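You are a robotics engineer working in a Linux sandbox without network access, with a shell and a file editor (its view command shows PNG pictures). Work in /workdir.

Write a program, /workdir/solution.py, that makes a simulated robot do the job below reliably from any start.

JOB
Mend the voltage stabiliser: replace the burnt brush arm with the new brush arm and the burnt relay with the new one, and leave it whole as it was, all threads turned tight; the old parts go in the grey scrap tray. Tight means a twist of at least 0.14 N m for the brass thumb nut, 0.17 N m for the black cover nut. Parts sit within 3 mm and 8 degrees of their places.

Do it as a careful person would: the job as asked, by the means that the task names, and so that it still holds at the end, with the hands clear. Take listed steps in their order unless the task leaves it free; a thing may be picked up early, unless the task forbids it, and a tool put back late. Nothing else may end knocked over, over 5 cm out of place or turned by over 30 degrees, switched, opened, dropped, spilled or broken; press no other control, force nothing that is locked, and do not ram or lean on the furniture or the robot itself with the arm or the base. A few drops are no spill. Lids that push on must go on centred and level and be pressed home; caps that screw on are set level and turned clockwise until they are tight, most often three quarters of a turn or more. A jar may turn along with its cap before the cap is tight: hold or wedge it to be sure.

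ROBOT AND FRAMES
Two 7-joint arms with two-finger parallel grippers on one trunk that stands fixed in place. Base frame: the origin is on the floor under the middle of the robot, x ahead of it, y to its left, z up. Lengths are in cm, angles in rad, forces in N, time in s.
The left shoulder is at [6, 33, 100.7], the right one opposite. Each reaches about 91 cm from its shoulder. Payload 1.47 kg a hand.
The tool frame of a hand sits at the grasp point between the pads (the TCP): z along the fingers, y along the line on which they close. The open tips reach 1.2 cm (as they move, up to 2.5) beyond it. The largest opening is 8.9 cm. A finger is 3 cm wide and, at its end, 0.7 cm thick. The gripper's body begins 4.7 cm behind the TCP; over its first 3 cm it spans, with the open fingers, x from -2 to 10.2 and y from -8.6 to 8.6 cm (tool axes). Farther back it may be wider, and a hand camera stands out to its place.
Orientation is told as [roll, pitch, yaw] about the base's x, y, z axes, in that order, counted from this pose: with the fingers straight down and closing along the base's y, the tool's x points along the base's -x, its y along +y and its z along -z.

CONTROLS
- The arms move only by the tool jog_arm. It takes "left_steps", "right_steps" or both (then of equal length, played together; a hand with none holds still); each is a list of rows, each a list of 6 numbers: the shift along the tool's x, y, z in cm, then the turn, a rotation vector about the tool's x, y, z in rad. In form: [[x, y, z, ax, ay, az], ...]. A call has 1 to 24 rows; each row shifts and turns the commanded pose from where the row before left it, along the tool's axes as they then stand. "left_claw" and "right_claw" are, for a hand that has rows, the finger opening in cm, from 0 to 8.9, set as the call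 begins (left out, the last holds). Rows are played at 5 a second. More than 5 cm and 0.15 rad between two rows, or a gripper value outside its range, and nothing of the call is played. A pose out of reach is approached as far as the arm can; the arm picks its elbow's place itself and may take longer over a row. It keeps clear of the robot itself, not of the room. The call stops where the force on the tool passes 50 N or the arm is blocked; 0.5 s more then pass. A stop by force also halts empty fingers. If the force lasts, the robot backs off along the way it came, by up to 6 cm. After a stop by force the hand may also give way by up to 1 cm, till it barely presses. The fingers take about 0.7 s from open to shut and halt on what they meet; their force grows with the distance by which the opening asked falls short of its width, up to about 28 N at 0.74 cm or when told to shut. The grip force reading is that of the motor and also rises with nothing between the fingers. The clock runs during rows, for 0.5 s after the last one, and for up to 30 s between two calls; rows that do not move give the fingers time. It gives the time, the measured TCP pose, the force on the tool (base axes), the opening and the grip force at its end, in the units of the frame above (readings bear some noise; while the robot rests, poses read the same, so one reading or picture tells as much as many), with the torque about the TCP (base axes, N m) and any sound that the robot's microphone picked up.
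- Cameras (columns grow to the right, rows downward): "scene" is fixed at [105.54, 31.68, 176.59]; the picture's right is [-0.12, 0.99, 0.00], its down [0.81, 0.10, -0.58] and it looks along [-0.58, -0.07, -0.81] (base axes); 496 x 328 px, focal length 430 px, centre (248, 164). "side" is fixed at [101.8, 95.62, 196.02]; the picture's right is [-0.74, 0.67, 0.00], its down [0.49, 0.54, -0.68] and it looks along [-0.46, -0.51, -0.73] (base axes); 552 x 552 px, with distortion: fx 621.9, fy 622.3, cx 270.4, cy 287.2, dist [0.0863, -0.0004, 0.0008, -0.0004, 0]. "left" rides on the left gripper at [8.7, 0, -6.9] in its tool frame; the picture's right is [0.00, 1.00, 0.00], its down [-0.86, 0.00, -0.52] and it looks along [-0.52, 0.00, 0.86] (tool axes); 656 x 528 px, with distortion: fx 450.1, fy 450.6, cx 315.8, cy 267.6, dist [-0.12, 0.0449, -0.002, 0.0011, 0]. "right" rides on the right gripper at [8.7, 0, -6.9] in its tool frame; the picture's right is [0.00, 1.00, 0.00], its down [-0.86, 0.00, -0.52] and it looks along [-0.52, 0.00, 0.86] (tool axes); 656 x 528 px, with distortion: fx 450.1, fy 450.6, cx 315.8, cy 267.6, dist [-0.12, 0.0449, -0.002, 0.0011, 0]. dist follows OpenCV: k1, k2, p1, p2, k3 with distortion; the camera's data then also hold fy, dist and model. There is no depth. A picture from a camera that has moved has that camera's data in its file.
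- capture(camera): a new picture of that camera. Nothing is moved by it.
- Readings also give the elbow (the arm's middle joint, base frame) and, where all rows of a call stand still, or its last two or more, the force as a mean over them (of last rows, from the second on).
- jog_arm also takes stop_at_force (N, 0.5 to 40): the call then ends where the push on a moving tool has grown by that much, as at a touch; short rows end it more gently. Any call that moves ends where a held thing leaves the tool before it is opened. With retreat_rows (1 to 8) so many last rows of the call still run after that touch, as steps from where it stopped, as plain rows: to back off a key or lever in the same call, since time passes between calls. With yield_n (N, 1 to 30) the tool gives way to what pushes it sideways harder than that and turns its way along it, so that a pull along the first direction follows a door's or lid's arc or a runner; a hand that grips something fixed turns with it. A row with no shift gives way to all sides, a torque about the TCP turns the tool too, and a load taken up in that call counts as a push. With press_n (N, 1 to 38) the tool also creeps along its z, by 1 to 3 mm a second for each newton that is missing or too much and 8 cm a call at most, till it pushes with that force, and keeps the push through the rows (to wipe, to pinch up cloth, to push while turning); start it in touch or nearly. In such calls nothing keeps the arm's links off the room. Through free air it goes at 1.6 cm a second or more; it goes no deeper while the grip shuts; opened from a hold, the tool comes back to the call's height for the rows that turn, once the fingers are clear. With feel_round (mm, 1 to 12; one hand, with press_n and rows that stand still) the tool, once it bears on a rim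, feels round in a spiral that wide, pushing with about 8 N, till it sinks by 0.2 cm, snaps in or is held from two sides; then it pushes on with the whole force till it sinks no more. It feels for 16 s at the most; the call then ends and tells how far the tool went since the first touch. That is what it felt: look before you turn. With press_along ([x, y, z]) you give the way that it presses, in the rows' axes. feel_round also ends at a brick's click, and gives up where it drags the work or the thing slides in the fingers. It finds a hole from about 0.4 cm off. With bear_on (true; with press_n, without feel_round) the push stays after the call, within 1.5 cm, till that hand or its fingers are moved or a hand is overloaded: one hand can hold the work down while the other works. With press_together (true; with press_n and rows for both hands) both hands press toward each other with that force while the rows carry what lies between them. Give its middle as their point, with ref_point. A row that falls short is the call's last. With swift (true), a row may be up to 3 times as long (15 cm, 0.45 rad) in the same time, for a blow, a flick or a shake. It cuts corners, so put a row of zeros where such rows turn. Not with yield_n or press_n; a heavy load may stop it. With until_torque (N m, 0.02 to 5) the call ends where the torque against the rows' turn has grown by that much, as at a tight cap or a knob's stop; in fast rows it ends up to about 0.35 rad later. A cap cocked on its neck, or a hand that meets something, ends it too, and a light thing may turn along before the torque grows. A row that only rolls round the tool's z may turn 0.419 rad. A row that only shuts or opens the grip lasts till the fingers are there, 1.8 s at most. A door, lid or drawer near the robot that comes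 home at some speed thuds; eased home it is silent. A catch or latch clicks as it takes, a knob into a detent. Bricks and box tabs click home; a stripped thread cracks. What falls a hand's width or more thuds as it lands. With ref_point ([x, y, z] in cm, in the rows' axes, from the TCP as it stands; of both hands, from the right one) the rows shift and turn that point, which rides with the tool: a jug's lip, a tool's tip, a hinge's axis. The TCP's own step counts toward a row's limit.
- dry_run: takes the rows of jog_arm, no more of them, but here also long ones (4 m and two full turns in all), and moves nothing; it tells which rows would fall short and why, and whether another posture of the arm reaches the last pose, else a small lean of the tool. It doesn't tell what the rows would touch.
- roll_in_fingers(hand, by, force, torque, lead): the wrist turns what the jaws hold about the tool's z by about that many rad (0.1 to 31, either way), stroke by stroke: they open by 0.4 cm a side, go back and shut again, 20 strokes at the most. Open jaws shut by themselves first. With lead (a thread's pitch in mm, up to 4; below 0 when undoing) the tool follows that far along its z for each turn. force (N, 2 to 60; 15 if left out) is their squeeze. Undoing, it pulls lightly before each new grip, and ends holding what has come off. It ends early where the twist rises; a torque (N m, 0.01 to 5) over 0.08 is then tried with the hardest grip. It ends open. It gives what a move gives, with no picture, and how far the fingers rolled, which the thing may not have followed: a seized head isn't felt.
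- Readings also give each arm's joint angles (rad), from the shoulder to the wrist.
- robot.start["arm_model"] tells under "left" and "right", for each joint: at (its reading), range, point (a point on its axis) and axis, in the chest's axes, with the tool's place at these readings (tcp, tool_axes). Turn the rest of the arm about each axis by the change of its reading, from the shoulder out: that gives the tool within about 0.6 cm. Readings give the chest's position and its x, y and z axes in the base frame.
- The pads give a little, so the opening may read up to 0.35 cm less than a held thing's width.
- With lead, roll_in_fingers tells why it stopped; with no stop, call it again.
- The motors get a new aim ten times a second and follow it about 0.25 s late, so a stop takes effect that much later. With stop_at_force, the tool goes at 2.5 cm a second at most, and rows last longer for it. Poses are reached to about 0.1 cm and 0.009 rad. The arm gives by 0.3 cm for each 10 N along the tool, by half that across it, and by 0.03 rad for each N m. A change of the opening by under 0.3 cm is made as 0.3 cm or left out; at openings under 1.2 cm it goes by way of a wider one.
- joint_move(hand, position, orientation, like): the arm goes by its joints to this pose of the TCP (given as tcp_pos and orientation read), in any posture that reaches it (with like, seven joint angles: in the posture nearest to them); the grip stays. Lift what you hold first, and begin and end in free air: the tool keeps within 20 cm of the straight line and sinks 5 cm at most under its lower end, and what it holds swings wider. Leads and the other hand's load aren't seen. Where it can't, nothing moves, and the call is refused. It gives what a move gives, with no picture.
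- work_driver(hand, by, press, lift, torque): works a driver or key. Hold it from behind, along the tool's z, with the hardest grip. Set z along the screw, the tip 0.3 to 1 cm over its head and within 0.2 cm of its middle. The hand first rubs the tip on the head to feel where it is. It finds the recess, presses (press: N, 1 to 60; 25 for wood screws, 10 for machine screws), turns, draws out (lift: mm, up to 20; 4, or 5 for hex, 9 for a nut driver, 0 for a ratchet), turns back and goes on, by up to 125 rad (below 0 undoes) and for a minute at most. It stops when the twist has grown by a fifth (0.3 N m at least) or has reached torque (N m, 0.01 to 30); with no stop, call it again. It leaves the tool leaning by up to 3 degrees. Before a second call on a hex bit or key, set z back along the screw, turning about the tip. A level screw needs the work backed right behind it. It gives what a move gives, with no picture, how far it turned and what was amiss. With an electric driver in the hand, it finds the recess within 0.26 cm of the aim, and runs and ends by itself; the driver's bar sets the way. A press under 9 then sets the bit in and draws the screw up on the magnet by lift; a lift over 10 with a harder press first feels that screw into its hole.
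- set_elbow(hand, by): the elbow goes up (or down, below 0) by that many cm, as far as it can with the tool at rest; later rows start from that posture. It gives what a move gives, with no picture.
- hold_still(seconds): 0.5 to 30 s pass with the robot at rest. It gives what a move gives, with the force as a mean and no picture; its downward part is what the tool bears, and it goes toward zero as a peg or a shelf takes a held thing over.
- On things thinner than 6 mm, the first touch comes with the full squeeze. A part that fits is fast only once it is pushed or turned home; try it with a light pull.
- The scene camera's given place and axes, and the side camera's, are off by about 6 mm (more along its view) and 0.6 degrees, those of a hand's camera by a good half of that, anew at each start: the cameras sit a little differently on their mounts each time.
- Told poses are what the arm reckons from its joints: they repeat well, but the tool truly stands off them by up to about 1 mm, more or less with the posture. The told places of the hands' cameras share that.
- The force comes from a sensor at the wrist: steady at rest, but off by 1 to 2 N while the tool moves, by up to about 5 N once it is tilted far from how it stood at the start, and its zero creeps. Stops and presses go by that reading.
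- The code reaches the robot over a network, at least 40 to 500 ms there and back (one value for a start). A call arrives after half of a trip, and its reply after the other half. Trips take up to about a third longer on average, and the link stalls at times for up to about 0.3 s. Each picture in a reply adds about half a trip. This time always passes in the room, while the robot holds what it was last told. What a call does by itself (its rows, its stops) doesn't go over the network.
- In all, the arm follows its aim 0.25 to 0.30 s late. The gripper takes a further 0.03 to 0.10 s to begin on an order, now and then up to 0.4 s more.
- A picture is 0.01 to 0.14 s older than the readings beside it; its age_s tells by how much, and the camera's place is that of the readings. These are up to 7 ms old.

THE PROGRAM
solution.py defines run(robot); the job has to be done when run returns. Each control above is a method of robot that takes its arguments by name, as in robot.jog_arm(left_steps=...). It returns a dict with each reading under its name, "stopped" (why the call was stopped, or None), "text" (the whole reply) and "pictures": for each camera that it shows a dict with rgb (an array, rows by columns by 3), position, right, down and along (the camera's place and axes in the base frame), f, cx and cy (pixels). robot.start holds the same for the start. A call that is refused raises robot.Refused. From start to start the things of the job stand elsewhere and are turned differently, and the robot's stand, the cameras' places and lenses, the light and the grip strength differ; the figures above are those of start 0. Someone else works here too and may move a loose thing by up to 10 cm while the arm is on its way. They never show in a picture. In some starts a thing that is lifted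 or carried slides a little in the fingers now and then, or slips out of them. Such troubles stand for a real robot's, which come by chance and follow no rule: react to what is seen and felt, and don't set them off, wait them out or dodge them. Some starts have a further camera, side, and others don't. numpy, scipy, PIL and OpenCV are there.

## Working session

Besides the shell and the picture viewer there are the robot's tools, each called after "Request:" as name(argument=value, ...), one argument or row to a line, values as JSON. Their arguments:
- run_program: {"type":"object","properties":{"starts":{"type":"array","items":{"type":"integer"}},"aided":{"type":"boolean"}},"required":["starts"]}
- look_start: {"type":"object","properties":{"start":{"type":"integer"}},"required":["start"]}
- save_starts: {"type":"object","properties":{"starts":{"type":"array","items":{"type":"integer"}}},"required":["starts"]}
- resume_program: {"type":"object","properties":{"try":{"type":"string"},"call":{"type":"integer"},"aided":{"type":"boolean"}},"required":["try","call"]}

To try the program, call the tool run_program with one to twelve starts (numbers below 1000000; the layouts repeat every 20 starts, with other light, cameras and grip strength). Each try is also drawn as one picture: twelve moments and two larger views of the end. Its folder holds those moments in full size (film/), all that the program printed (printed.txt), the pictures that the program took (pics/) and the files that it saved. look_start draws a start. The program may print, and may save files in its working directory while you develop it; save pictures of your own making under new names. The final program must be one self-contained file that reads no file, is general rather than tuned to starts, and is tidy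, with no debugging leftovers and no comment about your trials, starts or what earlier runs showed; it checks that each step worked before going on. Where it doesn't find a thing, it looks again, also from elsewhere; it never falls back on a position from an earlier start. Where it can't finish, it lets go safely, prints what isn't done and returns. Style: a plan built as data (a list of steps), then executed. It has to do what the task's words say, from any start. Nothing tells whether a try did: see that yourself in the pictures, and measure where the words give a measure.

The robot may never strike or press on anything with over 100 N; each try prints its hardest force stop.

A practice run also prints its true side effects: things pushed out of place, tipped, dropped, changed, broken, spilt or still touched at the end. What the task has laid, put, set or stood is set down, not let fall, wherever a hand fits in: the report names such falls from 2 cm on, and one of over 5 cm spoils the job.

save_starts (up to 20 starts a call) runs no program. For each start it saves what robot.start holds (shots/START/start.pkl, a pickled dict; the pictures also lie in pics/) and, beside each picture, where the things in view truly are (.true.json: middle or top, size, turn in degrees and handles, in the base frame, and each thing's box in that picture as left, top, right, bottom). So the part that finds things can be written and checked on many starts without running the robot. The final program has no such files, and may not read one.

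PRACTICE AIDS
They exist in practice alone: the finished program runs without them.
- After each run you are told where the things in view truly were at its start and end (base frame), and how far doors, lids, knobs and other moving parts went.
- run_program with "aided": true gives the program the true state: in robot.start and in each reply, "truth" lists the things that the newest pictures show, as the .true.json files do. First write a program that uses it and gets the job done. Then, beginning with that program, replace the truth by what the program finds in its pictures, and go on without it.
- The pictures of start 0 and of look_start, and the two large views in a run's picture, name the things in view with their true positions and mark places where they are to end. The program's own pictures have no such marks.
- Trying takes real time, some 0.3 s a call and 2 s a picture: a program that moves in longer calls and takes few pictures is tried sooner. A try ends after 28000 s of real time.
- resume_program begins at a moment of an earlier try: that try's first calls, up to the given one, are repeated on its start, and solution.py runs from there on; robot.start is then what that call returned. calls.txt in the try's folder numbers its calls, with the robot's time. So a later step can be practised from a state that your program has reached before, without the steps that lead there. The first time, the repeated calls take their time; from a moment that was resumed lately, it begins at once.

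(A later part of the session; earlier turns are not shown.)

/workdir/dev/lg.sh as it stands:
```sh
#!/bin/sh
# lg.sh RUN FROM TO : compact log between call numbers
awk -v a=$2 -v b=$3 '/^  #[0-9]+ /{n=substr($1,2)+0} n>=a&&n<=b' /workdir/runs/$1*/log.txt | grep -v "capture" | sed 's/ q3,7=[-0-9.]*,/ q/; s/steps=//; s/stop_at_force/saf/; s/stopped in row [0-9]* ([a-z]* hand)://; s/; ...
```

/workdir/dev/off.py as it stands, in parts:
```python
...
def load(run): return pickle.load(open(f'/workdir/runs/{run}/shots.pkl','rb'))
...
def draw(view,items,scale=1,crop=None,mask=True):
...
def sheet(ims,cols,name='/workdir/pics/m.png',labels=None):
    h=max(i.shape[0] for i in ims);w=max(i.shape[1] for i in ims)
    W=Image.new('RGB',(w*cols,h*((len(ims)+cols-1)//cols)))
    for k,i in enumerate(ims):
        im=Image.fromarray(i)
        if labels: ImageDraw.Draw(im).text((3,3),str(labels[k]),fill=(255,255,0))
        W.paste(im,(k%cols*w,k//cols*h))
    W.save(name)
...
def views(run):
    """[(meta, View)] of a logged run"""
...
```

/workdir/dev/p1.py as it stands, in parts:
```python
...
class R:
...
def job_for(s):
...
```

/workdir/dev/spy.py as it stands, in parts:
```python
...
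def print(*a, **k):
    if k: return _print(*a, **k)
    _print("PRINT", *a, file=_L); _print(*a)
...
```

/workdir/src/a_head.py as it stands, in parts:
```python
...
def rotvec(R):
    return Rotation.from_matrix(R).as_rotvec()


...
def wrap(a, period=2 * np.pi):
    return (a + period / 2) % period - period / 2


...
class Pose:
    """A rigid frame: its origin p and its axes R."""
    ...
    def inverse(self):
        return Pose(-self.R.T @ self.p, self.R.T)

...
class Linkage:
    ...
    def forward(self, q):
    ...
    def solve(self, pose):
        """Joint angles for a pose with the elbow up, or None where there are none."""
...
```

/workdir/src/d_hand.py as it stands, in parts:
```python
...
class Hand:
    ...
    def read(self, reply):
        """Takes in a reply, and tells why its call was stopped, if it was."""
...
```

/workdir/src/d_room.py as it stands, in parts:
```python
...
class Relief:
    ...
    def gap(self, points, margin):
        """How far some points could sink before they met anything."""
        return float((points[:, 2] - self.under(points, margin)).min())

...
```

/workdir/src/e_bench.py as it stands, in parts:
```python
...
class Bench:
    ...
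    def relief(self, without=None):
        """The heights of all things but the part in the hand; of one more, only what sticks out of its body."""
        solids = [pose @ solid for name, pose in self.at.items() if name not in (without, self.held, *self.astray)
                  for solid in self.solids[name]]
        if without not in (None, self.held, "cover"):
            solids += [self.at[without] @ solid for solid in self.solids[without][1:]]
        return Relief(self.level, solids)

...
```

Request:
run_program(
  starts=[310,331,329,335,337,338,339,326,327,323],
  aided=true,
)

```text
start 310: the program ran to its end; ended at 1648 s after 845 calls; force stops 0; side effects: none; picture: runs/043_start310/film.png
truly, at the start (base frame, cm): voltage stabiliser middle [56.3, 23.2, 81.1], turned -112.0 degrees; new brush arm middle [60.7, 1.6, 77.6], turned -87.0 degrees; red steel cover middle [56.3, 23.2, 82.4], turned -112.0 degrees; new relay middle [66.7, 2.1, 78.9], turned -87.0 degrees; black cover nut middle [57.3, 15.2, 85.8], turned -112.0 degrees; black cover nut middle [55.2, 31.2, 85.8], turned -112.0 degrees; scrap top [59.9, -15.3, 76.4], turned -74.0 degrees; green spares tray middle [63.7, 2.0, 76.8], turned -87.0 degrees; grey scrap tray middle [59.9, -15.3, 77.4], turned -74.0 degrees
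truly, at the end (base frame, cm): voltage stabiliser middle [56.2, 23.2, 81.1], turned -112.0 degrees; new brush arm middle [57.0, 24.1, 81.8], turned -112.0 degrees; red steel cover middle [56.3, 23.2, 82.4], turned -112.0 degrees; new relay middle [53.7, 19.0, 80.6], turned -114.0 degrees; black cover nut middle [57.3, 15.2, 85.8], turned -152.0 degrees; black cover nut middle [55.1, 31.2, 85.8], turned 166.0 degrees; burnt brush arm middle [58.2, -13.4, 77.0], turned 136.0 degrees; burnt relay middle [61.1, -16.3, 77.9], turned -134.0 degrees; scrap top [59.9, -15.3, 76.4], turned -74.0 degrees
truly, parts that move: nipper handle turns from 0 (shut) to 30 (open) degrees: 29.8 at the start, 29.8 to 29.8 on the way, 29.8 at the end
drop first cover nut 102
T#104 the part slipped from the fingers
Trying again, because the part slipped from the fingers.
drop new relay 490
T#492 the part slipped from the fingers
Trying again, because the part slipped from the fingers.
drop cover 581
T#583 the part slipped from the fingers
Trying again, because the part slipped from the fingers.
calls 845 time 1648.2

start 331: the program ran to its end; ended at 1542 s after 798 calls; force stops 0; side effects: none; picture: runs/043_start331/film.png
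truly, at the start (base frame, cm): voltage stabiliser middle [41.2, 17.3, 81.1], turned -72.0 degrees; new brush arm middle [52.3, -1.2, 77.6], turned -85.0 degrees; red steel cover middle [41.2, 17.3, 82.4], turned -72.0 degrees; new relay middle [58.2, -0.5, 78.9], turned -85.0 degrees; black cover nut middle [47.2, 11.8, 85.8], turned -72.0 degrees; black cover nut middle [35.3, 22.7, 85.8], turned -72.0 degrees; scrap top [49.1, -18.0, 76.4], turned -109.0 degrees; green spares tray middle [55.3, -0.8, 76.8], turned -85.0 degrees; grey scrap tray middle [49.1, -18.0, 77.4], turned -109.0 degrees
truly, at the end (base frame, cm): voltage stabiliser middle [41.2, 17.3, 81.1], turned -72.0 degrees; new brush arm middle [41.2, 18.4, 81.8], turned -73.0 degrees; red steel cover middle [41.2, 17.3, 82.4], turned -73.0 degrees; new relay middle [41.9, 12.5, 80.6], turned -72.0 degrees; black cover nut middle [47.1, 11.8, 85.8], turned -42.0 degrees; black cover nut middle [35.3, 22.7, 85.8], turned 180.0 degrees; burnt brush arm middle [48.3, -19.8, 77.0], turned -49.0 degrees; burnt relay middle [50.6, -16.2, 77.4], turned 40.0 degrees; scrap top [49.1, -18.0, 76.4], turned -109.0 degrees
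truly, parts that move: iron temperature wheel turns from -125 (shut) to 125 (open) degrees: 25 at the start, 25 to 25 on the way, 25 at the end; nipper handle turns from 0 (shut) to 30 (open) degrees: 29.8 at the start, 29.8 to 29.8 on the way, 29.8 at the end
drop first cover nut 103
T#105 the part slipped from the fingers
Trying again, because the part slipped from the fingers.
drop burnt relay 461
T#463 the part slipped from the fingers
Trying again, because the part slipped from the fingers.
drop new relay 515
T#517 the part slipped from the fingers
Trying again, because the part slipped from the fingers.
T#540 the new relay does not find its slots
Trying again, because the new relay does not find its slots.
calls 798 time 1541.5

start 329: the program ran to its end; ended at 1475 s after 786 calls; force stops 0; side effects: none; picture: runs/043_start329/film.png
truly, at the start (base frame, cm): voltage stabiliser middle [51.7, 24.4, 81.1], turned -90.0 degrees; new brush arm middle [60.9, -11.6, 77.6], turned -69.0 degrees; red steel cover middle [51.7, 24.4, 82.4], turned -90.0 degrees; new relay middle [66.5, -9.3, 78.9], turned -69.0 degrees; black cover nut middle [55.7, 17.4, 85.8], turned -90.0 degrees; black cover nut middle [47.8, 31.5, 85.8], turned -90.0 degrees; scrap top [60.9, -27.6, 76.4], turned -94.0 degrees; green spares tray middle [63.7, -10.4, 76.8], turned -69.0 degrees
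truly, at the end (base frame, cm): voltage stabiliser middle [51.6, 24.4, 81.1], turned -91.0 degrees; new brush arm middle [52.0, 25.4, 81.8], turned -91.0 degrees; red steel cover middle [51.5, 24.4, 82.4], turned -90.0 degrees; new relay middle [50.8, 19.6, 80.5], turned -91.0 degrees; black cover nut middle [55.5, 17.3, 85.8], turned -147.0 degrees; black cover nut middle [47.7, 31.4, 85.8], turned -28.0 degrees; burnt brush arm middle [61.8, -26.4, 77.0], turned -48.0 degrees; burnt relay middle [60.7, -30.1, 77.4], turned -48.0 degrees; scrap top [60.9, -27.6, 76.4], turned -94.0 degrees
truly, parts that move: nipper handle turns from 0 (shut) to 30 (open) degrees: 29.8 at the start, 29.8 to 29.8 on the way, 29.8 at the end; iron temperature wheel turns from -125 (shut) to 125 (open) degrees: 25 at the start, 25 to 25 on the way, 25 at the end; tweezer leaf turns from 0 (shut) to 3 (open) degrees: 3.2 at the start, 3.2 to 3.2 on the way, 3.2 at the end
drop burnt relay 431
T#433 the part slipped from the fingers
Trying again, because the part slipped from the fingers.
drop cover 536
T#538 the part slipped from the fingers
Trying again, because the part slipped from the fingers.
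drop second cover nut 671
T#673 the part slipped from the fingers
Trying again, because the part slipped from the fingers.
T#684 the second cover nut does not go over its stud
Trying again, because the second cover nut does not go over its stud.
calls 786 time 1474.7

start 335: the program ran to its end; ended at 1785 s after 913 calls; force stops 0; side effects: none; picture: runs/043_start335/film.png
truly, at the start (base frame, cm): voltage stabiliser middle [46.1, 20.1, 81.1], turned -95.0 degrees; new brush arm middle [57.8, 1.9, 77.6], turned -95.0 degrees; red steel cover middle [46.1, 20.1, 82.4], turned -95.0 degrees; new relay middle [63.8, 1.5, 78.9], turned -95.0 degrees; black cover nut middle [49.5, 12.7, 85.8], turned -95.0 degrees; black cover nut middle [42.8, 27.4, 85.8], turned -95.0 degrees; scrap top [54.4, -15.4, 76.4], turned -97.0 degrees; grey scrap tray middle [54.4, -15.4, 77.4], turned -97.0 degrees; green spares tray middle [60.8, 1.8, 76.8], turned -95.0 degrees
truly, at the end (base frame, cm): voltage stabiliser middle [46.0, 20.0, 81.1], turned -95.0 degrees; new brush arm middle [46.4, 21.0, 81.8], turned -95.0 degrees; red steel cover middle [45.9, 20.0, 82.4], turned -95.0 degrees; new relay middle [44.8, 15.3, 80.5], turned -93.0 degrees; black cover nut middle [49.4, 12.7, 85.8], turned -74.0 degrees; black cover nut middle [42.6, 27.3, 85.8], turned 168.0 degrees; burnt brush arm middle [54.0, -17.4, 77.0], turned -44.0 degrees; burnt relay middle [55.9, -13.5, 78.4], turned -135.0 degrees; scrap top [54.4, -15.4, 76.4], turned -97.0 degrees
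truly, parts that move: bench outlet switch turns from -12 (shut) to 12 (open) degrees: -12 at the start, -12 to -12 on the way, -12 at the end; nipper handle turns from 0 (shut) to 30 (open) degrees: 29.8 at the start, 29.8 to 29.8 on the way, 29.8 at the end; tweezer leaf turns from 0 (shut) to 3 (open) degrees: 3.2 at the start, 3.2 to 3.2 on the way, 3.2 at the end
drop second cover nut 172
T#174 the part slipped from the fingers
Trying again, because the part slipped from the fingers.
drop brass nut 269
T#271 the part slipped from the fingers
Trying again, because the part slipped from the fingers.
T#299 the brass nut is no longer where it was
Trying again, because the brass nut is no longer where it was.
drop first cover nut 619
T#621 the part slipped from the fingers
Trying again, because the part slipped from the fingers.
T#675 the fingers did not close on the first cover nut
Trying again, because the fingers did not close on the first cover nut.
calls 913 time 1785.0

start 337: the program ran to its end; ended at 1952 s after 907 calls; force stops 0; side effects: none; picture: runs/043_start337/film.png
truly, at the start (base frame, cm): voltage stabiliser middle [57.4, 12.0, 81.1], turned -141.0 degrees; new brush arm middle [60.4, -8.7, 77.6], turned -92.0 degrees; red steel cover middle [57.4, 12.0, 82.4], turned -141.0 degrees; new relay middle [66.4, -8.7, 78.9], turned -92.0 degrees; black cover nut middle [54.5, 4.5, 85.8], turned -141.0 degrees; black cover nut middle [60.2, 19.6, 85.8], turned -141.0 degrees; scrap top [58.1, -24.3, 76.4], turned -112.0 degrees; grey scrap tray middle [58.1, -24.3, 77.4], turned -112.0 degrees
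truly, at the end (base frame, cm): voltage stabiliser middle [57.3, 12.1, 81.1], turned -141.0 degrees; new brush arm middle [58.4, 12.5, 81.8], turned -141.0 degrees; red steel cover middle [57.4, 12.0, 82.4], turned -141.0 degrees; new relay middle [53.1, 9.6, 80.6], turned -140.0 degrees; black cover nut middle [54.4, 4.5, 85.8], turned 156.0 degrees; black cover nut middle [60.2, 19.6, 85.8], turned -174.0 degrees; burnt brush arm middle [57.9, -26.7, 77.0], turned 133.0 degrees; burnt relay middle [56.9, -20.4, 77.4], turned -133.0 degrees; scrap top [58.0, -24.3, 76.4], turned -111.0 degrees
truly, parts that move: nipper handle turns from 0 (shut) to 30 (open) degrees: 29.8 at the start, 29.8 to 29.8 on the way, 29.8 at the end; tweezer leaf turns from 0 (shut) to 3 (open) degrees: 3.2 at the start, 3.2 to 3.2 on the way, 3.2 at the end; iron temperature wheel turns from -125 (shut) to 125 (open) degrees: 25 at the start, 25 to 25 on the way, 25 at the end
drop second cover nut 168
T#170 the part slipped from the fingers
Trying again, because the part slipped from the fingers.
T#288 the part slipped from the fingers
Trying again, because the part slipped from the fingers.
T#387 the part slipped from the fingers
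Trying again, because the part slipped from the fingers.
drop new relay 545
T#547 the part slipped from the fingers
Trying again, because the part slipped from the fingers.
drop cover 690
T#692 the part slipped from the fingers
Trying again, because the part slipped from the fingers.
calls 907 time 1951.4

start 338: the program ran to its end; ended at 581 s after 321 calls; force stops 0; side effects: vs arm old was dropped, not set down; picture: runs/043_start338/film.png
truly, at the start (base frame, cm): voltage stabiliser middle [49.9, 37.2, 81.1], turned -110.0 degrees; new brush arm middle [43.4, -2.3, 77.6], turned -76.0 degrees; red steel cover middle [49.9, 37.2, 82.4], turned -110.0 degrees; new relay middle [49.2, -0.8, 78.9], turned -76.0 degrees; black cover nut middle [51.2, 29.2, 85.8], turned -110.0 degrees; black cover nut middle [48.5, 45.1, 85.8], turned -110.0 degrees; scrap top [46.5, -17.3, 76.4], turned -92.0 degrees; green spares tray middle [46.3, -1.5, 76.8], turned -76.0 degrees; grey scrap tray middle [46.5, -17.3, 77.4], turned -92.0 degrees; large screwdriver middle [81.0, 38.5, 77.1], turned -15.0 degrees
truly, at the end (base frame, cm): voltage stabiliser middle [49.9, 37.2, 81.1], turned -110.0 degrees; new brush arm middle [43.4, -2.3, 77.6], turned -76.0 degrees; red steel cover middle [49.8, 16.0, 81.6], turned -167.0 degrees; new relay middle [49.2, -0.8, 78.9], turned -76.0 degrees; brass thumb nut middle [40.8, 65.0, 76.7], turned -17.0 degrees; black cover nut middle [42.9, 55.0, 76.8], turned -6.0 degrees; black cover nut middle [52.8, 54.9, 76.8], turned -26.0 degrees; burnt brush arm middle [47.4, -3.8, 77.0], turned 141.0 degrees; burnt relay middle [47.4, 32.9, 80.6], turned -110.0 degrees; scrap top [46.5, -17.3, 76.4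], turned -92.0 degrees
truly, parts that move: iron temperature wheel turns from -125 (shut) to 125 (open) degrees: 25 at the start, 25 to 25 on the way, 25 at the end; nipper handle turns from 0 (shut) to 30 (open) degrees: 29.8 at the start, 29.8 to 29.8 on the way, 29.8 at the end; tweezer leaf turns from 0 (shut) to 3 (open) degrees: 3.2 at the start, 3.2 to 3.2 on the way, 3.2 at the end
drop burnt arm 283
T#285 the part slipped from the fingers
Trying again, because the part slipped from the fingers.
T#301 there is no way to grip the burnt arm
Trying again, because there is no way to grip the burnt arm.
T#305 there is no way to grip the burnt arm
Trying again, because there is no way to grip the burnt arm.
T#309 there is no way to grip the burnt arm
Trying again, because there is no way to grip the burnt arm.
T#313 there is no way to grip the burnt arm
Trying again, because there is no way to grip the burnt arm.
T#317 there is no way to grip the burnt arm
GAVE UP 9 ('scrap', 'burnt arm') there is no way to grip the burnt arm
calls 321 time 581.0

start 339: the program ran to its end; ended at 1563 s after 860 calls; force stops 0; side effects: none; picture: runs/043_start339/film.png
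truly, at the start (base frame, cm): voltage stabiliser middle [61.5, 31.2, 81.1], turned -82.0 degrees; new brush arm middle [58.2, -1.8, 77.6], turned -73.0 degrees; red steel cover middle [61.5, 31.2, 82.4], turned -82.0 degrees; new relay middle [63.9, 0.1, 78.9], turned -73.0 degrees; black cover nut middle [66.4, 24.8, 85.8], turned -82.0 degrees; black cover nut middle [56.6, 37.6, 85.8], turned -82.0 degrees; scrap top [63.5, -18.9, 76.4], turned -112.0 degrees; green spares tray middle [61.0, -0.8, 76.8], turned -73.0 degrees; grey scrap tray middle [63.5, -18.9, 77.4], turned -112.0 degrees
truly, at the end (base frame, cm): voltage stabiliser middle [61.5, 31.1, 81.1], turned -82.0 degrees; new brush arm middle [61.7, 32.3, 81.8], turned -82.0 degrees; red steel cover middle [61.5, 31.0, 82.4], turned -82.0 degrees; new relay middle [61.3, 26.3, 80.6], turned -82.0 degrees; black cover nut middle [66.4, 24.7, 85.8], turned 18.0 degrees; black cover nut middle [56.5, 37.5, 85.8], turned -98.0 degrees; burnt brush arm middle [64.3, -17.1, 77.0], turned -42.0 degrees; burnt relay middle [60.8, -19.6, 77.4], turned -132.0 degrees; scrap top [63.5, -18.9, 76.4], turned -112.0 degrees
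truly, parts that move: nipper handle turns from 0 (shut) to 30 (open) degrees: 29.8 at the start, 29.8 to 29.8 on the way, 29.8 at the end; iron temperature wheel turns from -125 (shut) to 125 (open) degrees: 25 at the start, 25 to 25 on the way, 25 at the end; tweezer leaf turns from 0 (shut) to 3 (open) degrees: 3.2 at the start, 3.2 to 3.2 on the way, 3.2 at the end
drop first cover nut 107
T#109 the part slipped from the fingers
Trying again, because the part slipped from the fingers.
drop brass nut 295
T#297 the part slipped from the fingers
Trying again, because the part slipped from the fingers.
drop second cover nut 712
T#714 the part slipped from the fingers
Trying again, because the part slipped from the fingers.
calls 860 time 1563.3

start 326: the program ran to its end; ended at 1683 s after 880 calls; force stops 0; side effects: none; picture: runs/043_start326/film.png
truly, at the start (base frame, cm): voltage stabiliser middle [51.7, 12.0, 81.1], turned -51.0 degrees; new brush arm middle [59.0, -7.9, 77.6], turned -98.0 degrees; red steel cover middle [51.7, 12.0, 82.4], turned -51.0 degrees; new relay middle [65.0, -8.7, 78.9], turned -98.0 degrees; black cover nut middle [59.2, 9.1, 85.8], turned -51.0 degrees; black cover nut middle [44.2, 14.9, 85.8], turned -51.0 degrees; scrap top [66.5, -24.5, 76.4], turned -105.0 degrees; green spares tray middle [62.0, -8.2, 76.8], turned -98.0 degrees
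truly, at the end (base frame, cm): voltage stabiliser middle [51.7, 12.0, 81.1], turned -51.0 degrees; new brush arm middle [51.3, 13.1, 81.8], turned -50.0 degrees; red steel cover middle [51.8, 12.0, 82.4], turned -50.0 degrees; new relay middle [54.1, 7.8, 80.5], turned -51.0 degrees; black cover nut middle [59.2, 9.2, 85.8], turned -133.0 degrees; black cover nut middle [44.2, 14.9, 85.8], turned 3.0 degrees; burnt brush arm middle [66.5, -23.3, 77.0], turned -43.0 degrees; burnt relay middle [66.9, -27.5, 78.4], turned 137.0 degrees; scrap top [66.6, -24.6, 76.4], turned -105.0 degrees
truly, parts that move: nipper handle turns from 0 (shut) to 30 (open) degrees: 29.8 at the start, 29.8 to 29.8 on the way, 29.8 at the end; tweezer leaf turns from 0 (shut) to 3 (open) degrees: 3.2 at the start, 3.2 to 3.2 on the way, 3.2 at the end
drop first cover nut 104
T#106 the part slipped from the fingers
Trying again, because the part slipped from the fingers.
drop second cover nut 200
T#202 the part slipped from the fingers
Trying again, because the part slipped from the fingers.
drop brass nut 395
T#397 the part slipped from the fingers
Trying again, because the part slipped from the fingers.
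calls 880 time 1683.1

start 327: the program ran to its end; ended at 1629 s after 821 calls; force stops 0; side effects: none; picture: runs/043_start327/film.png
truly, at the start (base frame, cm): voltage stabiliser middle [56.5, 15.9, 81.1], turned -91.0 degrees; new brush arm middle [58.5, -3.9, 77.6], turned -96.0 degrees; red steel cover middle [56.5, 15.9, 82.4], turned -91.0 degrees; new relay middle [64.5, -4.5, 78.9], turned -96.0 degrees; black cover nut middle [60.3, 8.8, 85.8], turned -91.0 degrees; black cover nut middle [52.6, 23.0, 85.8], turned -91.0 degrees; scrap top [49.1, -23.1, 76.4], turned -65.0 degrees; grey scrap tray middle [49.1, -23.1, 77.4], turned -65.0 degrees; green spares tray middle [61.5, -4.1, 76.8], turned -96.0 degrees
truly, at the end (base frame, cm): voltage stabiliser middle [56.4, 15.9, 81.1], turned -91.0 degrees; new brush arm middle [56.8, 16.9, 81.8], turned -90.0 degrees; red steel cover middle [56.4, 15.8, 82.4], turned -91.0 degrees; new relay middle [55.6, 11.1, 80.6], turned -91.0 degrees; black cover nut middle [78.6, 11.1, 76.8], turned 22.0 degrees; black cover nut middle [52.5, 22.9, 85.8], turned -62.0 degrees; burnt brush arm middle [50.4, -23.5, 77.0], turned -53.0 degrees; burnt relay middle [47.3, -24.1, 78.4], turned 127.0 degrees; scrap top [49.1, -23.1, 76.4], turned -65.0 degrees
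truly, parts that move: iron temperature wheel turns from -125 (shut) to 125 (open) degrees: 25 at the start, 25 to 25 on the way, 25 at the end; nipper handle turns from 0 (shut) to 30 (open) degrees: 29.8 at the start, 29.8 to 29.8 on the way, 29.8 at the end; bench outlet switch turns from -12 (shut) to 12 (open) degrees: -12 at the start, -12 to -12 on the way, -12 at the end
drop second cover nut 172
T#174 the part slipped from the fingers
Trying again, because the part slipped from the fingers.
drop burnt arm 313
T#315 the part slipped from the fingers
Trying again, because the part slipped from the fingers.
drop second cover nut 681
T#683 the part slipped from the fingers
Trying again, because the part slipped from the fingers.
T#758 the fingers met something on their way to the second cover nut
Trying again, because the fingers met something on their way to the second cover nut.
T#772 the fingers met something on their way to the second cover nut
Trying again, because the fingers met something on their way to the second cover nut.
T#786 the fingers met something on their way to the second cover nut
Trying again, because the fingers met something on their way to the second cover nut.
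T#800 the fingers met something on their way to the second cover nut
Trying again, because the fingers met something on their way to the second cover nut.
T#814 the fingers met something on their way to the second cover nut
GAVE UP 16 ('screw_on', 'second cover nut') the fingers met something on their way to the second cover nut
calls 821 time 1629.2

start 323: the program ran to its end; ended at 1750 s after 906 calls; force stops 0; side effects: none; picture: runs/043_start323/film.png
truly, at the start (base frame, cm): voltage stabiliser middle [51.3, 30.6, 81.1], turned -104.0 degrees; new brush arm middle [51.3, -3.2, 77.6], turned -72.0 degrees; red steel cover middle [51.3, 30.6, 82.4], turned -104.0 degrees; new relay middle [57.0, -1.2, 78.9], turned -72.0 degrees; black cover nut middle [53.5, 22.9, 85.8], turned -104.0 degrees; black cover nut middle [49.1, 38.4, 85.8], turned -104.0 degrees; scrap top [59.5, -19.5, 76.4], turned -70.0 degrees; green spares tray middle [54.1, -2.1, 76.8], turned -72.0 degrees; grey scrap tray middle [59.5, -19.5, 77.4], turned -70.0 degrees
truly, at the end (base frame, cm): voltage stabiliser middle [51.2, 30.6, 81.1], turned -104.0 degrees; new brush arm middle [51.9, 31.6, 81.8], turned -104.0 degrees; red steel cover middle [51.3, 30.6, 82.4], turned -104.0 degrees; new relay middle [49.3, 26.2, 80.5], turned -104.0 degrees; black cover nut middle [53.4, 22.9, 85.8], turned -34.0 degrees; black cover nut middle [49.0, 38.4, 85.8], turned -76.0 degrees; burnt brush arm middle [60.6, -18.1, 77.0], turned 139.0 degrees; burnt relay middle [59.6, -22.1, 77.4], turned 46.0 degrees; scrap top [59.5, -19.5, 76.4], turned -70.0 degrees
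truly, parts that move: iron temperature wheel turns from -125 (shut) to 125 (open) degrees: 25 at the start, 25 to 25 on the way, 25 at the end; nipper handle turns from 0 (shut) to 30 (open) degrees: 29.8 at the start, 29.8 to 29.8 on the way, 29.8 at the end; tweezer leaf turns from 0 (shut) to 3 (open) degrees: 3.2 at the start, 3.2 to 3.2 on the way, 3.2 at the end
drop brass nut 329
T#331 the part slipped from the fingers
Trying again, because the part slipped from the fingers.
T#390 the part slipped from the fingers
Trying again, because the part slipped from the fingers.
drop burnt relay 580
T#582 the part slipped from the fingers
Trying again, because the part slipped from the fingers.
drop second cover nut 802
T#804 the part slipped from the fingers
Trying again, because the part slipped from the fingers.
calls 906 time 1749.5
```

```bash
cd /workdir && python dev/drops.py 043; sh dev/lg.sh 043_start327 745 775 210 | cut -c1-190
```

```text
310 102 first cover nut ( -9.9, -2.8, 0.8) yaw  -92 tilt 180 OK []
310 490 new relay   not seen OK []
310 581 cover       not seen OK []
323 329 brass nut   (-14.2,  7.9, 1.0) yaw  123 tilt  90 OK []
323 580 burnt relay ( -9.8, -3.0, 1.1) yaw   81 tilt  91 OK []
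323 802 second cover nut (  8.3,  5.4, 9.8) yaw   53 tilt   0 OK []
326 104 first cover nut ( -4.2,  2.8, 9.8) yaw  177 tilt   0 OK []
326 200 second cover nut (  7.0,  4.0,10.3) yaw   89 tilt   0 OK []
326 395 brass nut   (  2.1, 15.4, 0.7) yaw  103 tilt 180 OK []
327 172 second cover nut (  7.9,-10.6, 0.8) yaw  -24 tilt   0 OK []
327 313 burnt arm   ( -1.0,  0.3, 5.8) yaw    0 tilt   1 OK []
327 681 second cover nut (  4.4, 22.3, 0.8) yaw  113 tilt 180 FAIL ['the second cover nut']
329 431 burnt relay (-10.3, -3.5, 1.0) yaw  173 tilt  90 OK []
329 536 cover       (-26.7,  2.3, 5.6) yaw   -1 tilt   0 OK []
329 671 second cover nut (  7.0,  4.1,11.3) yaw    7 tilt   0 OK ['go over its stud']
331 103 first cover nut ( -4.5, 14.9, 0.8) yaw  -77 tilt   0 OK []
331 461 burnt relay (-26.1, -0.4, 1.0) yaw  160 tilt  90 OK []
331 515 new relay   (  4.9, -0.8,10.3) yaw    0 tilt   0 OK ['not find its slots']
335 172 second cover nut not seen OK []
335 269 brass nut   (-11.4, 13.9, 0.7) yaw   94 tilt   0 OK ['longer where it was']
335 619 first cover nut ( -7.0, -3.9,10.3) yaw   19 tilt   0 OK ['the first cover nut']
337 168 second cover nut (  7.0,  4.0,10.3) yaw  118 tilt   0 OK []
337 545 new relay   (  4.7,  8.5, 1.0) yaw   -9 tilt  90 OK []
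337 690 cover       (-15.9,-23.1, 5.6) yaw   38 tilt   0 OK []
338 283 burnt arm   ( 39.4, 11.7, 1.0) yaw -109 tilt   9 FAIL ['grip the burnt arm']
339 107 first cover nut ( -7.0, -4.0,10.3) yaw  164 tilt   0 OK []
339 295 brass nut   (  0.4, -8.0, 0.7) yaw  -71 tilt   0 OK []
339 712 second cover nut ( 13.0, -1.2, 1.1) yaw  -48 tilt  90 OK []
 #745 t1450.2 look_at>travel 24:[-0.01,0.02,0.02,0,0,-3.31] claw=7.0 > p[68.34,24.73,98.93] F[0.3,1.1,-0.4] Tz0.02 w6.99 q0.88 
 #746 t1452.2 look_at>travel 6:[-0.01,-0.01,0,0,0,-0.69] claw=7.0 > p[68.31,24.67,98.92] F[0.2,1.4,-0.1] Tz0.02 w6.99 q1.546 
 match cover n5 (56.32,15.76,75.91 y89.6 t0.0) -> (56.33,15.74,75.91 y89.6 t0.0) mid[56.33, 15.74, 86.81] g0.98
 match first cover nut n20 (78.67,10.68,75.51 y0.0 t0.0) -> (78.50,11.02,77.49 y-0.0 t179.8) mid[78.5, 11.02, 76.69] g0.90
 match first cover nut n7 (78.50,11.02,77.49 y-0.0 t179.8) -> (78.50,11.02,77.50 y0.0 t179.6) mid[78.5, 11.02, 76.7] g0.91
 match first cover nut n7 (78.50,11.01,75.89 y-0.0 t0.2) -> (78.46,11.02,75.49 y-0.1 t2.4) mid[78.49, 11.02, 76.29] g0.80
 cpu 2.4
 #748 t1457.3 look_at>travel 8:[-10.25,10.67,11.25,-0.17,0,0.16] claw=7.0 > p[76.65,11.68,88.42] F[0.3,1.2,-0.4] Tz-0.01 w6.99 q1.559 
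 #750 t1461.8 look_at>travel 16:[-0.06,-0.04,-0.02,0,0,2.0] claw=7.0 > p[76.52,11.75,88.49] F[0.3,1.3,-0.2] Tz-0.01 w6.99 q-0.328 
 #752 t1466.1 look_at>travel 16:[0.09,-0.06,-0.04,0,0,2.0] claw=7.0 > p[76.66,11.55,88.48] F[0.3,1.3,-0.1] Tz-0.01 w6.99 q-2.255 
 match first cover nut n7 (78.50,11.02,77.50 y0.0 t179.6) -> (78.50,11.00,77.51 y0.0 t179.4) mid[78.51, 11.0, 76.71] g0.93
 match first cover nut n7 (78.49,11.01,75.90 y0.0 t0.4) -> (78.51,10.98,75.49 y-0.1 t1.6) mid[78.52, 11.0, 76.29] g0.82
 cpu 6.0
 #754 t1476.7 descend>travel 17:[-1.99,1.41,5.31,0.54,0.42,-2.05] claw=3.44 > p[77.56,12.08,82.43] F[0.2,1.5,0.1] Tz-0.14 w3.41 q-0.833 
 #755 t1478.0 descend>feel 3:[-0.78,0.03,0.66] saf=7 > p[77.59,11.97,81.43] F[0.2,1.3,0.1] Tz-0.12 w3.41 q-0.846 
 match first cover nut n5 (78.51,11.00,77.51 y0.0 t180.0) -> (78.47,10.94,77.51 y0.0 t180.0) mid[78.47, 10.94, 76.71] g0.74
 #757 t1479.6 reach>move 2:[0.05,0.05,0.07,0,0,-0.01] > p[77.65,11.82,81.45] F[0.3,1.3,0.0] Tz-0.12 w3.41 q-0.84 
 #758 t1482.1 reach>feel 7:[-2.19,-0.02,1.4] saf=6 > p[78.46,12.35,80.7] F[0.2,1.1,-0.1] Tz-0.11 w3.41 q-0.866 STOP the left forearm leant on something, up to 51 N | hardest press of base, t
TROUBLE the fingers met something on their way to the second cover nut @ screw_on>present>fetch_for_seat>stand_up>take>reach
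PRINT Trying again, because the fingers met something on their way to the second cover nut.
 #759 t1483.5 recover 3:[0] > p[78.48,12.36,80.72] F[0.11,1.17,-0.13] Tz-0.12 w3.41 q-0.866 the left forearm leant on something, up to 9 N | hardest press of base, trunk or arm so far: 51 N 
 #760 t1485.8 recover>feel 7:[2.53,-0.06,-1.61] saf=15 > p[78.37,12.25,83.6] F[0.1,1.4,-0.2] Tz-0.12 w3.41 q-0.834 the left forearm leant on something, up to 9 N | hardest press of base, tru
 #761 t1491.3 straighten>feel 24:[10.03,-0.22,-6.38] saf=15 > p[78.41,12.27,95.55] F[-0.1,1.1,-0.1] Tz-0.08 w3.41 q-0.726 hardest press of base, trunk or arm so far: 51 N | stops so far: 1
 #762 t1493.9 straighten>feel 9:[3.76,-0.08,-2.39] saf=15 > p[78.4,12.19,100.03] F[0.0,1.2,-0.3] Tz-0.1 w3.41 q-0.693 hardest press of base, trunk or arm so far: 51 N | stops so far: 1
 #763 t1496.3 straighten>swing joint_move > p[52.19,19.73,101.96] F[0.1,1.2,-0.3] Tz0.02 w3.41 q0.002 hardest press of base, trunk or arm so far: 51 N | stops so far: 1
 #764 t1498.1 look_at>travel 5:[5.22,2.58,7.0,0,0,0.05] claw=7.0 > p[56.49,15.73,94.89] F[0.0,0.8,-0.6] Tz0.02 w6.99 q0.003 hardest press of base, trunk or arm so far: 51 N | stops so far: 1
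 match cover n5 (56.33,15.74,75.91 y89.6 t0.0) -> (56.33,15.74,75.91 y89.5 t0.0) mid[56.33, 15.74, 86.81] g0.92
 #766 t1501.1 look_at>travel 9:[19.9,-2.21,8.96,0,0.17,-0.04] claw=7.0 > p[76.72,11.57,87.55] F[0.1,1.1,-0.4] Tz0.0 w6.99 q0.007 hardest press of base, trunk or arm so far: 51 N | stops so f
 match first cover nut n5 (78.47,10.94,77.51 y0.0 t180.0) -> (78.51,11.00,77.51 y0.0 t180.0) mid[78.51, 11.0, 76.71] g0.92
 cpu 5.2
 #768 t1509.7 descend>travel 8:[-1.89,-1.1,4.72,-0.27,0.77,0.45] claw=3.44 > p[77.54,12.03,82.25] F[0.3,1.2,0.1] Tz-0.12 w3.41 q-1.124 hardest press of base, trunk or arm so far: 51 N | stop
 #769 t1510.8 descend>feel 2:[-0.7,-0.03,0.6] saf=7 > p[77.76,11.95,81.4] F[0.3,1.2,-0.1] Tz-0.12 w3.41 q-1.131 hardest press of base, trunk or arm so far: 51 N | stops so far: 1
 match first cover nut n5 (78.51,11.00,77.51 y0.0 t180.0) -> (78.51,10.95,77.51 y0.0 t180.0) mid[78.51, 10.95, 76.71] g0.72
 #771 t1512.4 reach>move 2:[-0.02,0.08,-0.03] > p[77.62,11.88,81.39] F[0.2,1.2,-0.1] Tz-0.11 w3.41 q-1.136 hardest press of base, trunk or arm so far: 51 N | stops so far: 1
 #772 t1514.4 reach>feel 7:[-2.12,-0.07,1.45,0.01,0,-0.0] saf=6 > p[78.53,12.51,81.2] F[0.0,1.0,0.1] Tz-0.09 w3.41 q-1.145 STOP the left forearm leant on something, up to 57 N | hardest pres
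TROUBLE the fingers met something on their way to the second cover nut @ screw_on>present>fetch_for_seat>stand_up>take>reach
PRINT Trying again, because the fingers met something on their way to the second cover nut.
 #773 t1515.8 recover 3:[0] > p[78.53,12.52,81.22] F[0.01,1.08,-0.11] Tz-0.08 w3.41 q-1.147 the left forearm leant on something, up to 12 N | hardest press of base, trunk or arm so far: 57 N
 #774 t1518.0 recover>feel 7:[2.51,-0.06,-1.64] saf=15 > p[78.39,12.38,83.93] F[0.1,1.3,-0.3] Tz-0.11 w3.41 q-1.11 the left forearm leant on something, up to 7 N | hardest press of base, tru
 #775 t1523.6 straighten>feel 24:[10.03,-0.2,-6.57] saf=15 > p[78.59,12.35,96.01] F[0.2,1.2,-0.3] Tz-0.11 w3.41 q-0.963 hardest press of base, trunk or arm so far: 57 N | stops so far: 2
```

```bash
cd /workdir && cat > /tmp/a.py <<'E'
exec(open('/workdir/dev/off.py').read())
A=[v for v in views('043_start327') if 745<=v.m['n']<=760][-3:]+[v for v in views('043_start338') if 293<=v.m['n']<=301][-3:]
sheet([draw(v,[],0.75,mask=False) for v in A],3,labels=[v.m['n'] for v in A])
E
python /tmp/a.py
```

```text
(no output)
```

View /workdir/pics/m.png

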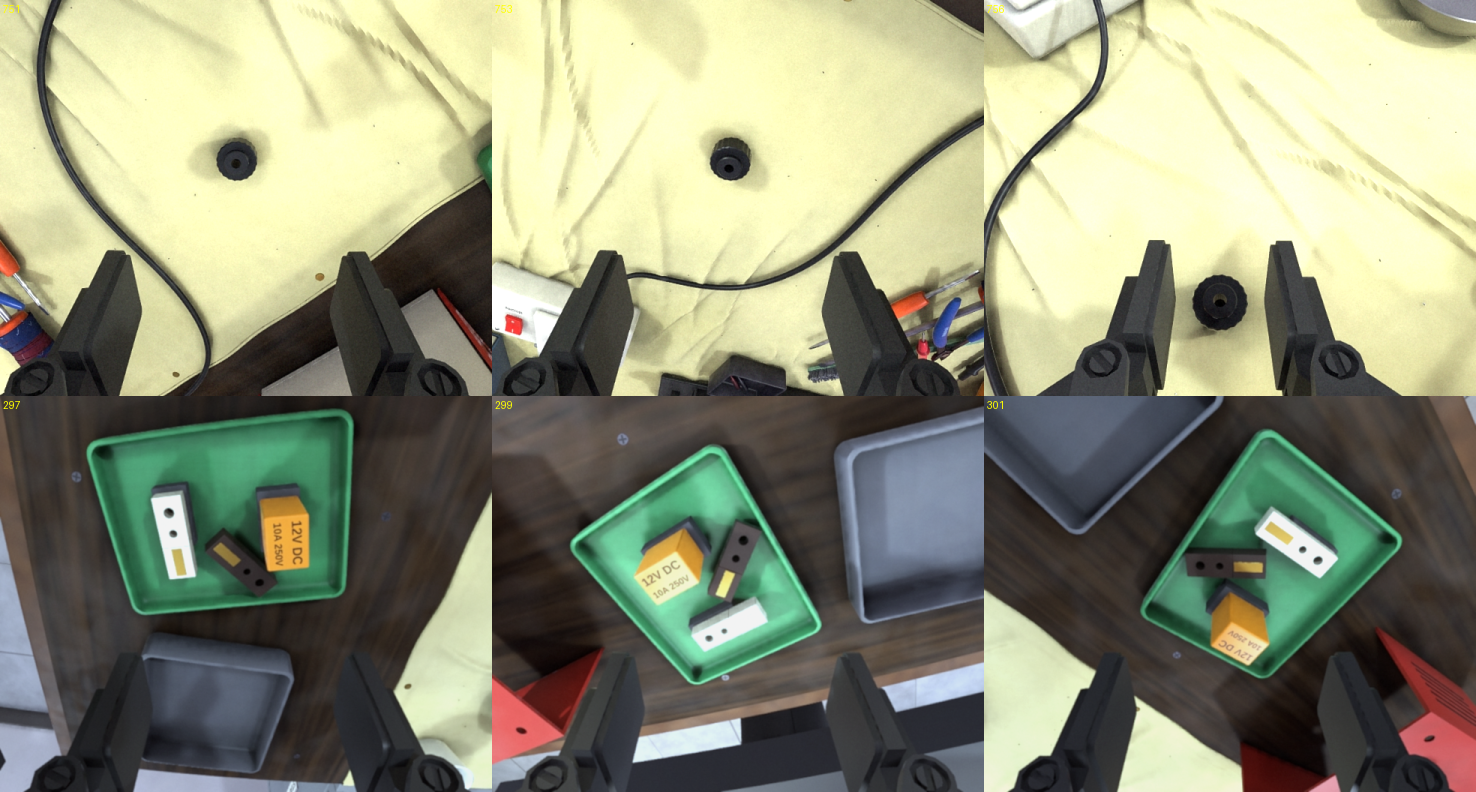

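```bash
cd /workdir && grep -l "leant" runs/*/log.txt runs/*/calls.txt 2>/dev/null; grep -h -o "the [a-z]* [a-z]* leant on [a-z ]*, up to [0-9]* N" runs/*/log.txt | sort | uniq -c | sort -rn | head; ls runs/043_start327/film; grep -n "^  #75[4-9] \|^  #772 \|^  #786 \|^  #800 \|^  #814 " runs/043_start327/log.txt | grep -o "#[0-9]* \|p\[[^]]*\]\|q3,7=[-0-9.,]*" | tr '\n' ' '; grep "^ *7[57][0-9]" runs/043_start327/calls.txt | sed -n 5,10p | cut -c1-200; python - <<'E'
import pickle,numpy as np
s=pickle.load(open('/workdir/shots/0/start.pkl','rb'))
m=s['arm_model']['left']; print({k:np.round(v,2).tolist() for k,v in m.items()})
E
```

```text
runs/043_start327/log.txt
      3 the left forearm leant on something, up to 7 N
      2 the left forearm leant on something, up to 9 N
      2 the left forearm leant on something, up to 6 N
      2 the left forearm leant on something, up to 57 N
      1 the left forearm leant on something, up to 58 N
      1 the left forearm leant on something, up to 56 N
      1 the left forearm leant on something, up to 51 N
      1 the left forearm leant on something, up to 5 N
      1 the left forearm leant on something, up to 12 N
      1 the left forearm leant on something, up to 10 N
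00_0s.png
01_54s.png
02_93s.png
03_161s.png
04_250s.png
05_393s.png
06_541s.png
07_742s.png
08_914s.png
09_1128s.png
10_1330s.png
11_1629s.png
#754  p[77.56,12.08,82.43] q3,7=0.895,-0.833 #755  p[77.59,11.97,81.43] q3,7=0.888,-0.846 #756  #757  p[77.65,11.82,81.45] q3,7=0.888,-0.84 #758  p[78.46,12.35,80.7] q3,7=0.894,-0.866 #759  p[78.48,12.36,80.72] q3,7=0.892,-0.866 #772  p[78.53,12.51,81.2] q3,7=0.915,-1.145 #786  p[78.4,12.45,81.29] q3,7=0.911,-1.129 #800  p[78.42,12.4,81.25] q3,7=0.915,-1.14 #814  p[78.43,12.36,81.28] q3,7=0.913,-1.129 754 1476.7 s jog_arm
755 1478.0 s jog_arm
756 1478.3 s capture
757 1479.6 s jog_arm
758 1482.1 s jog_arm
759 1483.5 s jog_armTraceback (most recent call last):
  File "<stdin>", line 3, in <module>
    return _wrapfunc(a, 'round', decimals=decimals, out=out)
    return _wrapit(obj, method, *args, **kwds)
    result = getattr(arr, method)(*args, **kwds)
numpy._core._exceptions._UFuncOutputCastingError: Cannot cast ufunc 'multiply' output from dtype('float64') to dtype('bool') with casting rule 'same_kind'
```

```bash
cd /workdir && python - <<'E'
from PIL import Image
im=Image.open('runs/043_start327/film.png'); print(im.size); im.thumbnail((1500,1500)); im.save('pics/m.png')
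E
```

```text
(1280, 1000)
```

View /workdir/pics/m.png

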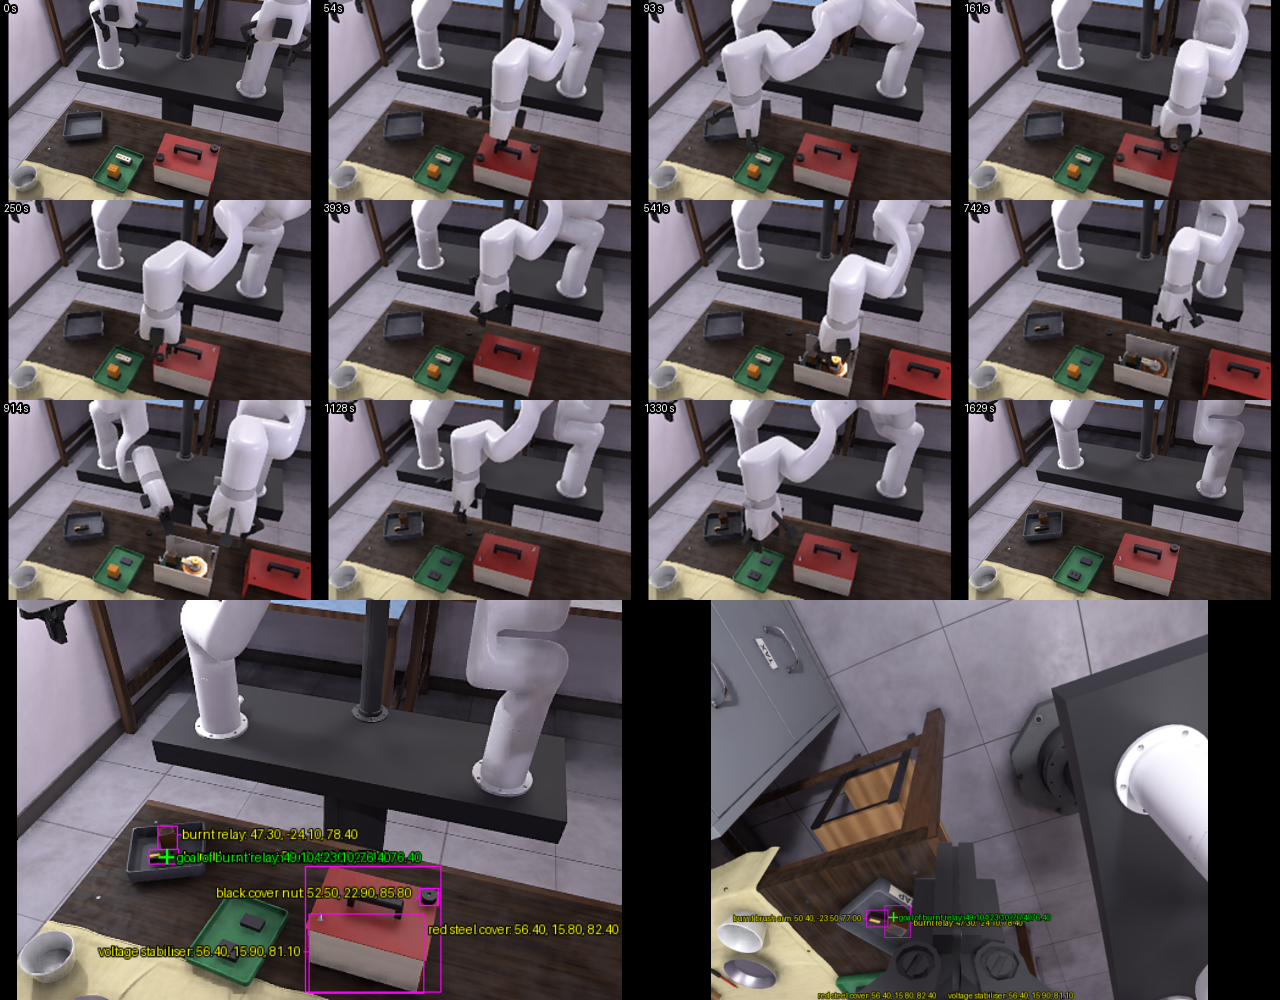

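```bash
cd /workdir/dev && cat > /tmp/a.py <<'E'
import sys; sys.path.insert(0,'/workdir/dev')
from p1 import *
job,T=job_for(7); L=job.left.linkage
print(L.points.round(1), L.tcp.round(1))
V=[v for v in views('043_start327') if v.m['n'] in (756,770)]
for v,p in zip(V,([78.46,12.35,80.7],[78.53,12.51,81.2])):
    job.at=v.m['at']; rel=job.relief()
    tool=Pose(p,v.tool.R); q=L.solve(tool); P=L.forward(q)[2]
    arm=np.linspace(P[5],P[3],12)
    print('tilt',np.degrees(np.pi-tool.tilt).round(),q.round(2),P[3:].round(1),[round(rel.gap(arm,m),1) for m in (2,4,6)],'cover',job.at['cover'].p)
E
python /tmp/a.py
```

```text
[[  6.   33.  100.7]
 [  6.   33.  100.7]
 [ -4.6  45.5 125. ]
 [ -0.3  44.  127.6]
 [ 30.4  30.9 138.5]
 [ 30.4  30.9 138.5]
 [ 37.2  27.6 128.8]] [ 37.2  27.6 113.8]
tilt 56.0 [ 0.01  1.26  0.    0.84 -1.87 -0.65  1.43] [[ 35.5  32.8 104.5]
 [ 68.9  32.5  93.7]
 [ 68.9  32.5  93.7]
 [ 69.7  21.1  89.1]] [17.7, 17.7, 17.7] cover [56.331 15.736 75.911]
tilt 56.0 [ 0.01  1.26  0.    0.84 -1.88 -0.66  1.45] [[ 35.5  32.9 104.7]
 [ 69.   32.7  94.2]
 [ 69.   32.7  94.2]
 [ 69.7  21.3  89.6]] [18.2, 18.2, 18.2] cover [56.326 15.736 75.911]
```

```bash
cd /workdir/dev && cat > /tmp/a.py <<'E'
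import sys; sys.path.insert(0,'/workdir/dev')
from p1 import *
from scipy.optimize import least_squares
job,T=job_for(7); L=job.left.linkage
V=[v for v in views('043_start327') if v.m['n'] in (756,770)]
for v,p,q37 in zip(V,([78.46,12.35,80.7],[78.53,12.51,81.2]),((0.894,-0.866),(0.915,-1.145))):
    job.at=v.m['at']; rel=job.relief(); tool=Pose(p,v.tool.R); seen=[]
    for seed in range(12):
        def res(x):
            q=np.array([x[0],x[1],q37[0],x[2],x[3],x[4],x[5]]); at,R,_,_=L.forward(q)
            return np.r_[(at-tool.p)/30,rotvec(tool.R@R.T)]
        rng=np.random.default_rng(seed)
        r=least_squares(res,np.r_[-0.5,1,1.2,rng.uniform(-2,2),rng.uniform(-1,1),q37[1]])
        x=r.x; q=np.array([x[0],x[1],q37[0],x[2],x[3],x[4],x[5]])
        if r.cost<1e-7 and abs(wrap(x[5]-q37[1]))<0.2 and not any(np.allclose(wrap(q-s),0,atol=0.02) for s in seen):
            seen.append(q); P=L.forward(q)[2]; arm=np.linspace(P[5],P[3],12)
            print(wrap(q).round(2),'elbow',P[3].round(1),'wrist',P[5].round(1),'in tool',(tool.inverse()@P[5]).round(1),[round(rel.gap(arm,m),1) for m in (0.5,2,4,6)])
E
python /tmp/a.py
```

```text
[-0.46  1.2   0.89  1.6  -0.17 -0.07 -0.92] elbow [ 33.3  42.1 108.4] wrist [57.9 24.4 90.7] in tool [ -4.6   6.1 -24.7] [5.8, 5.8, 5.8, 2.8]
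```

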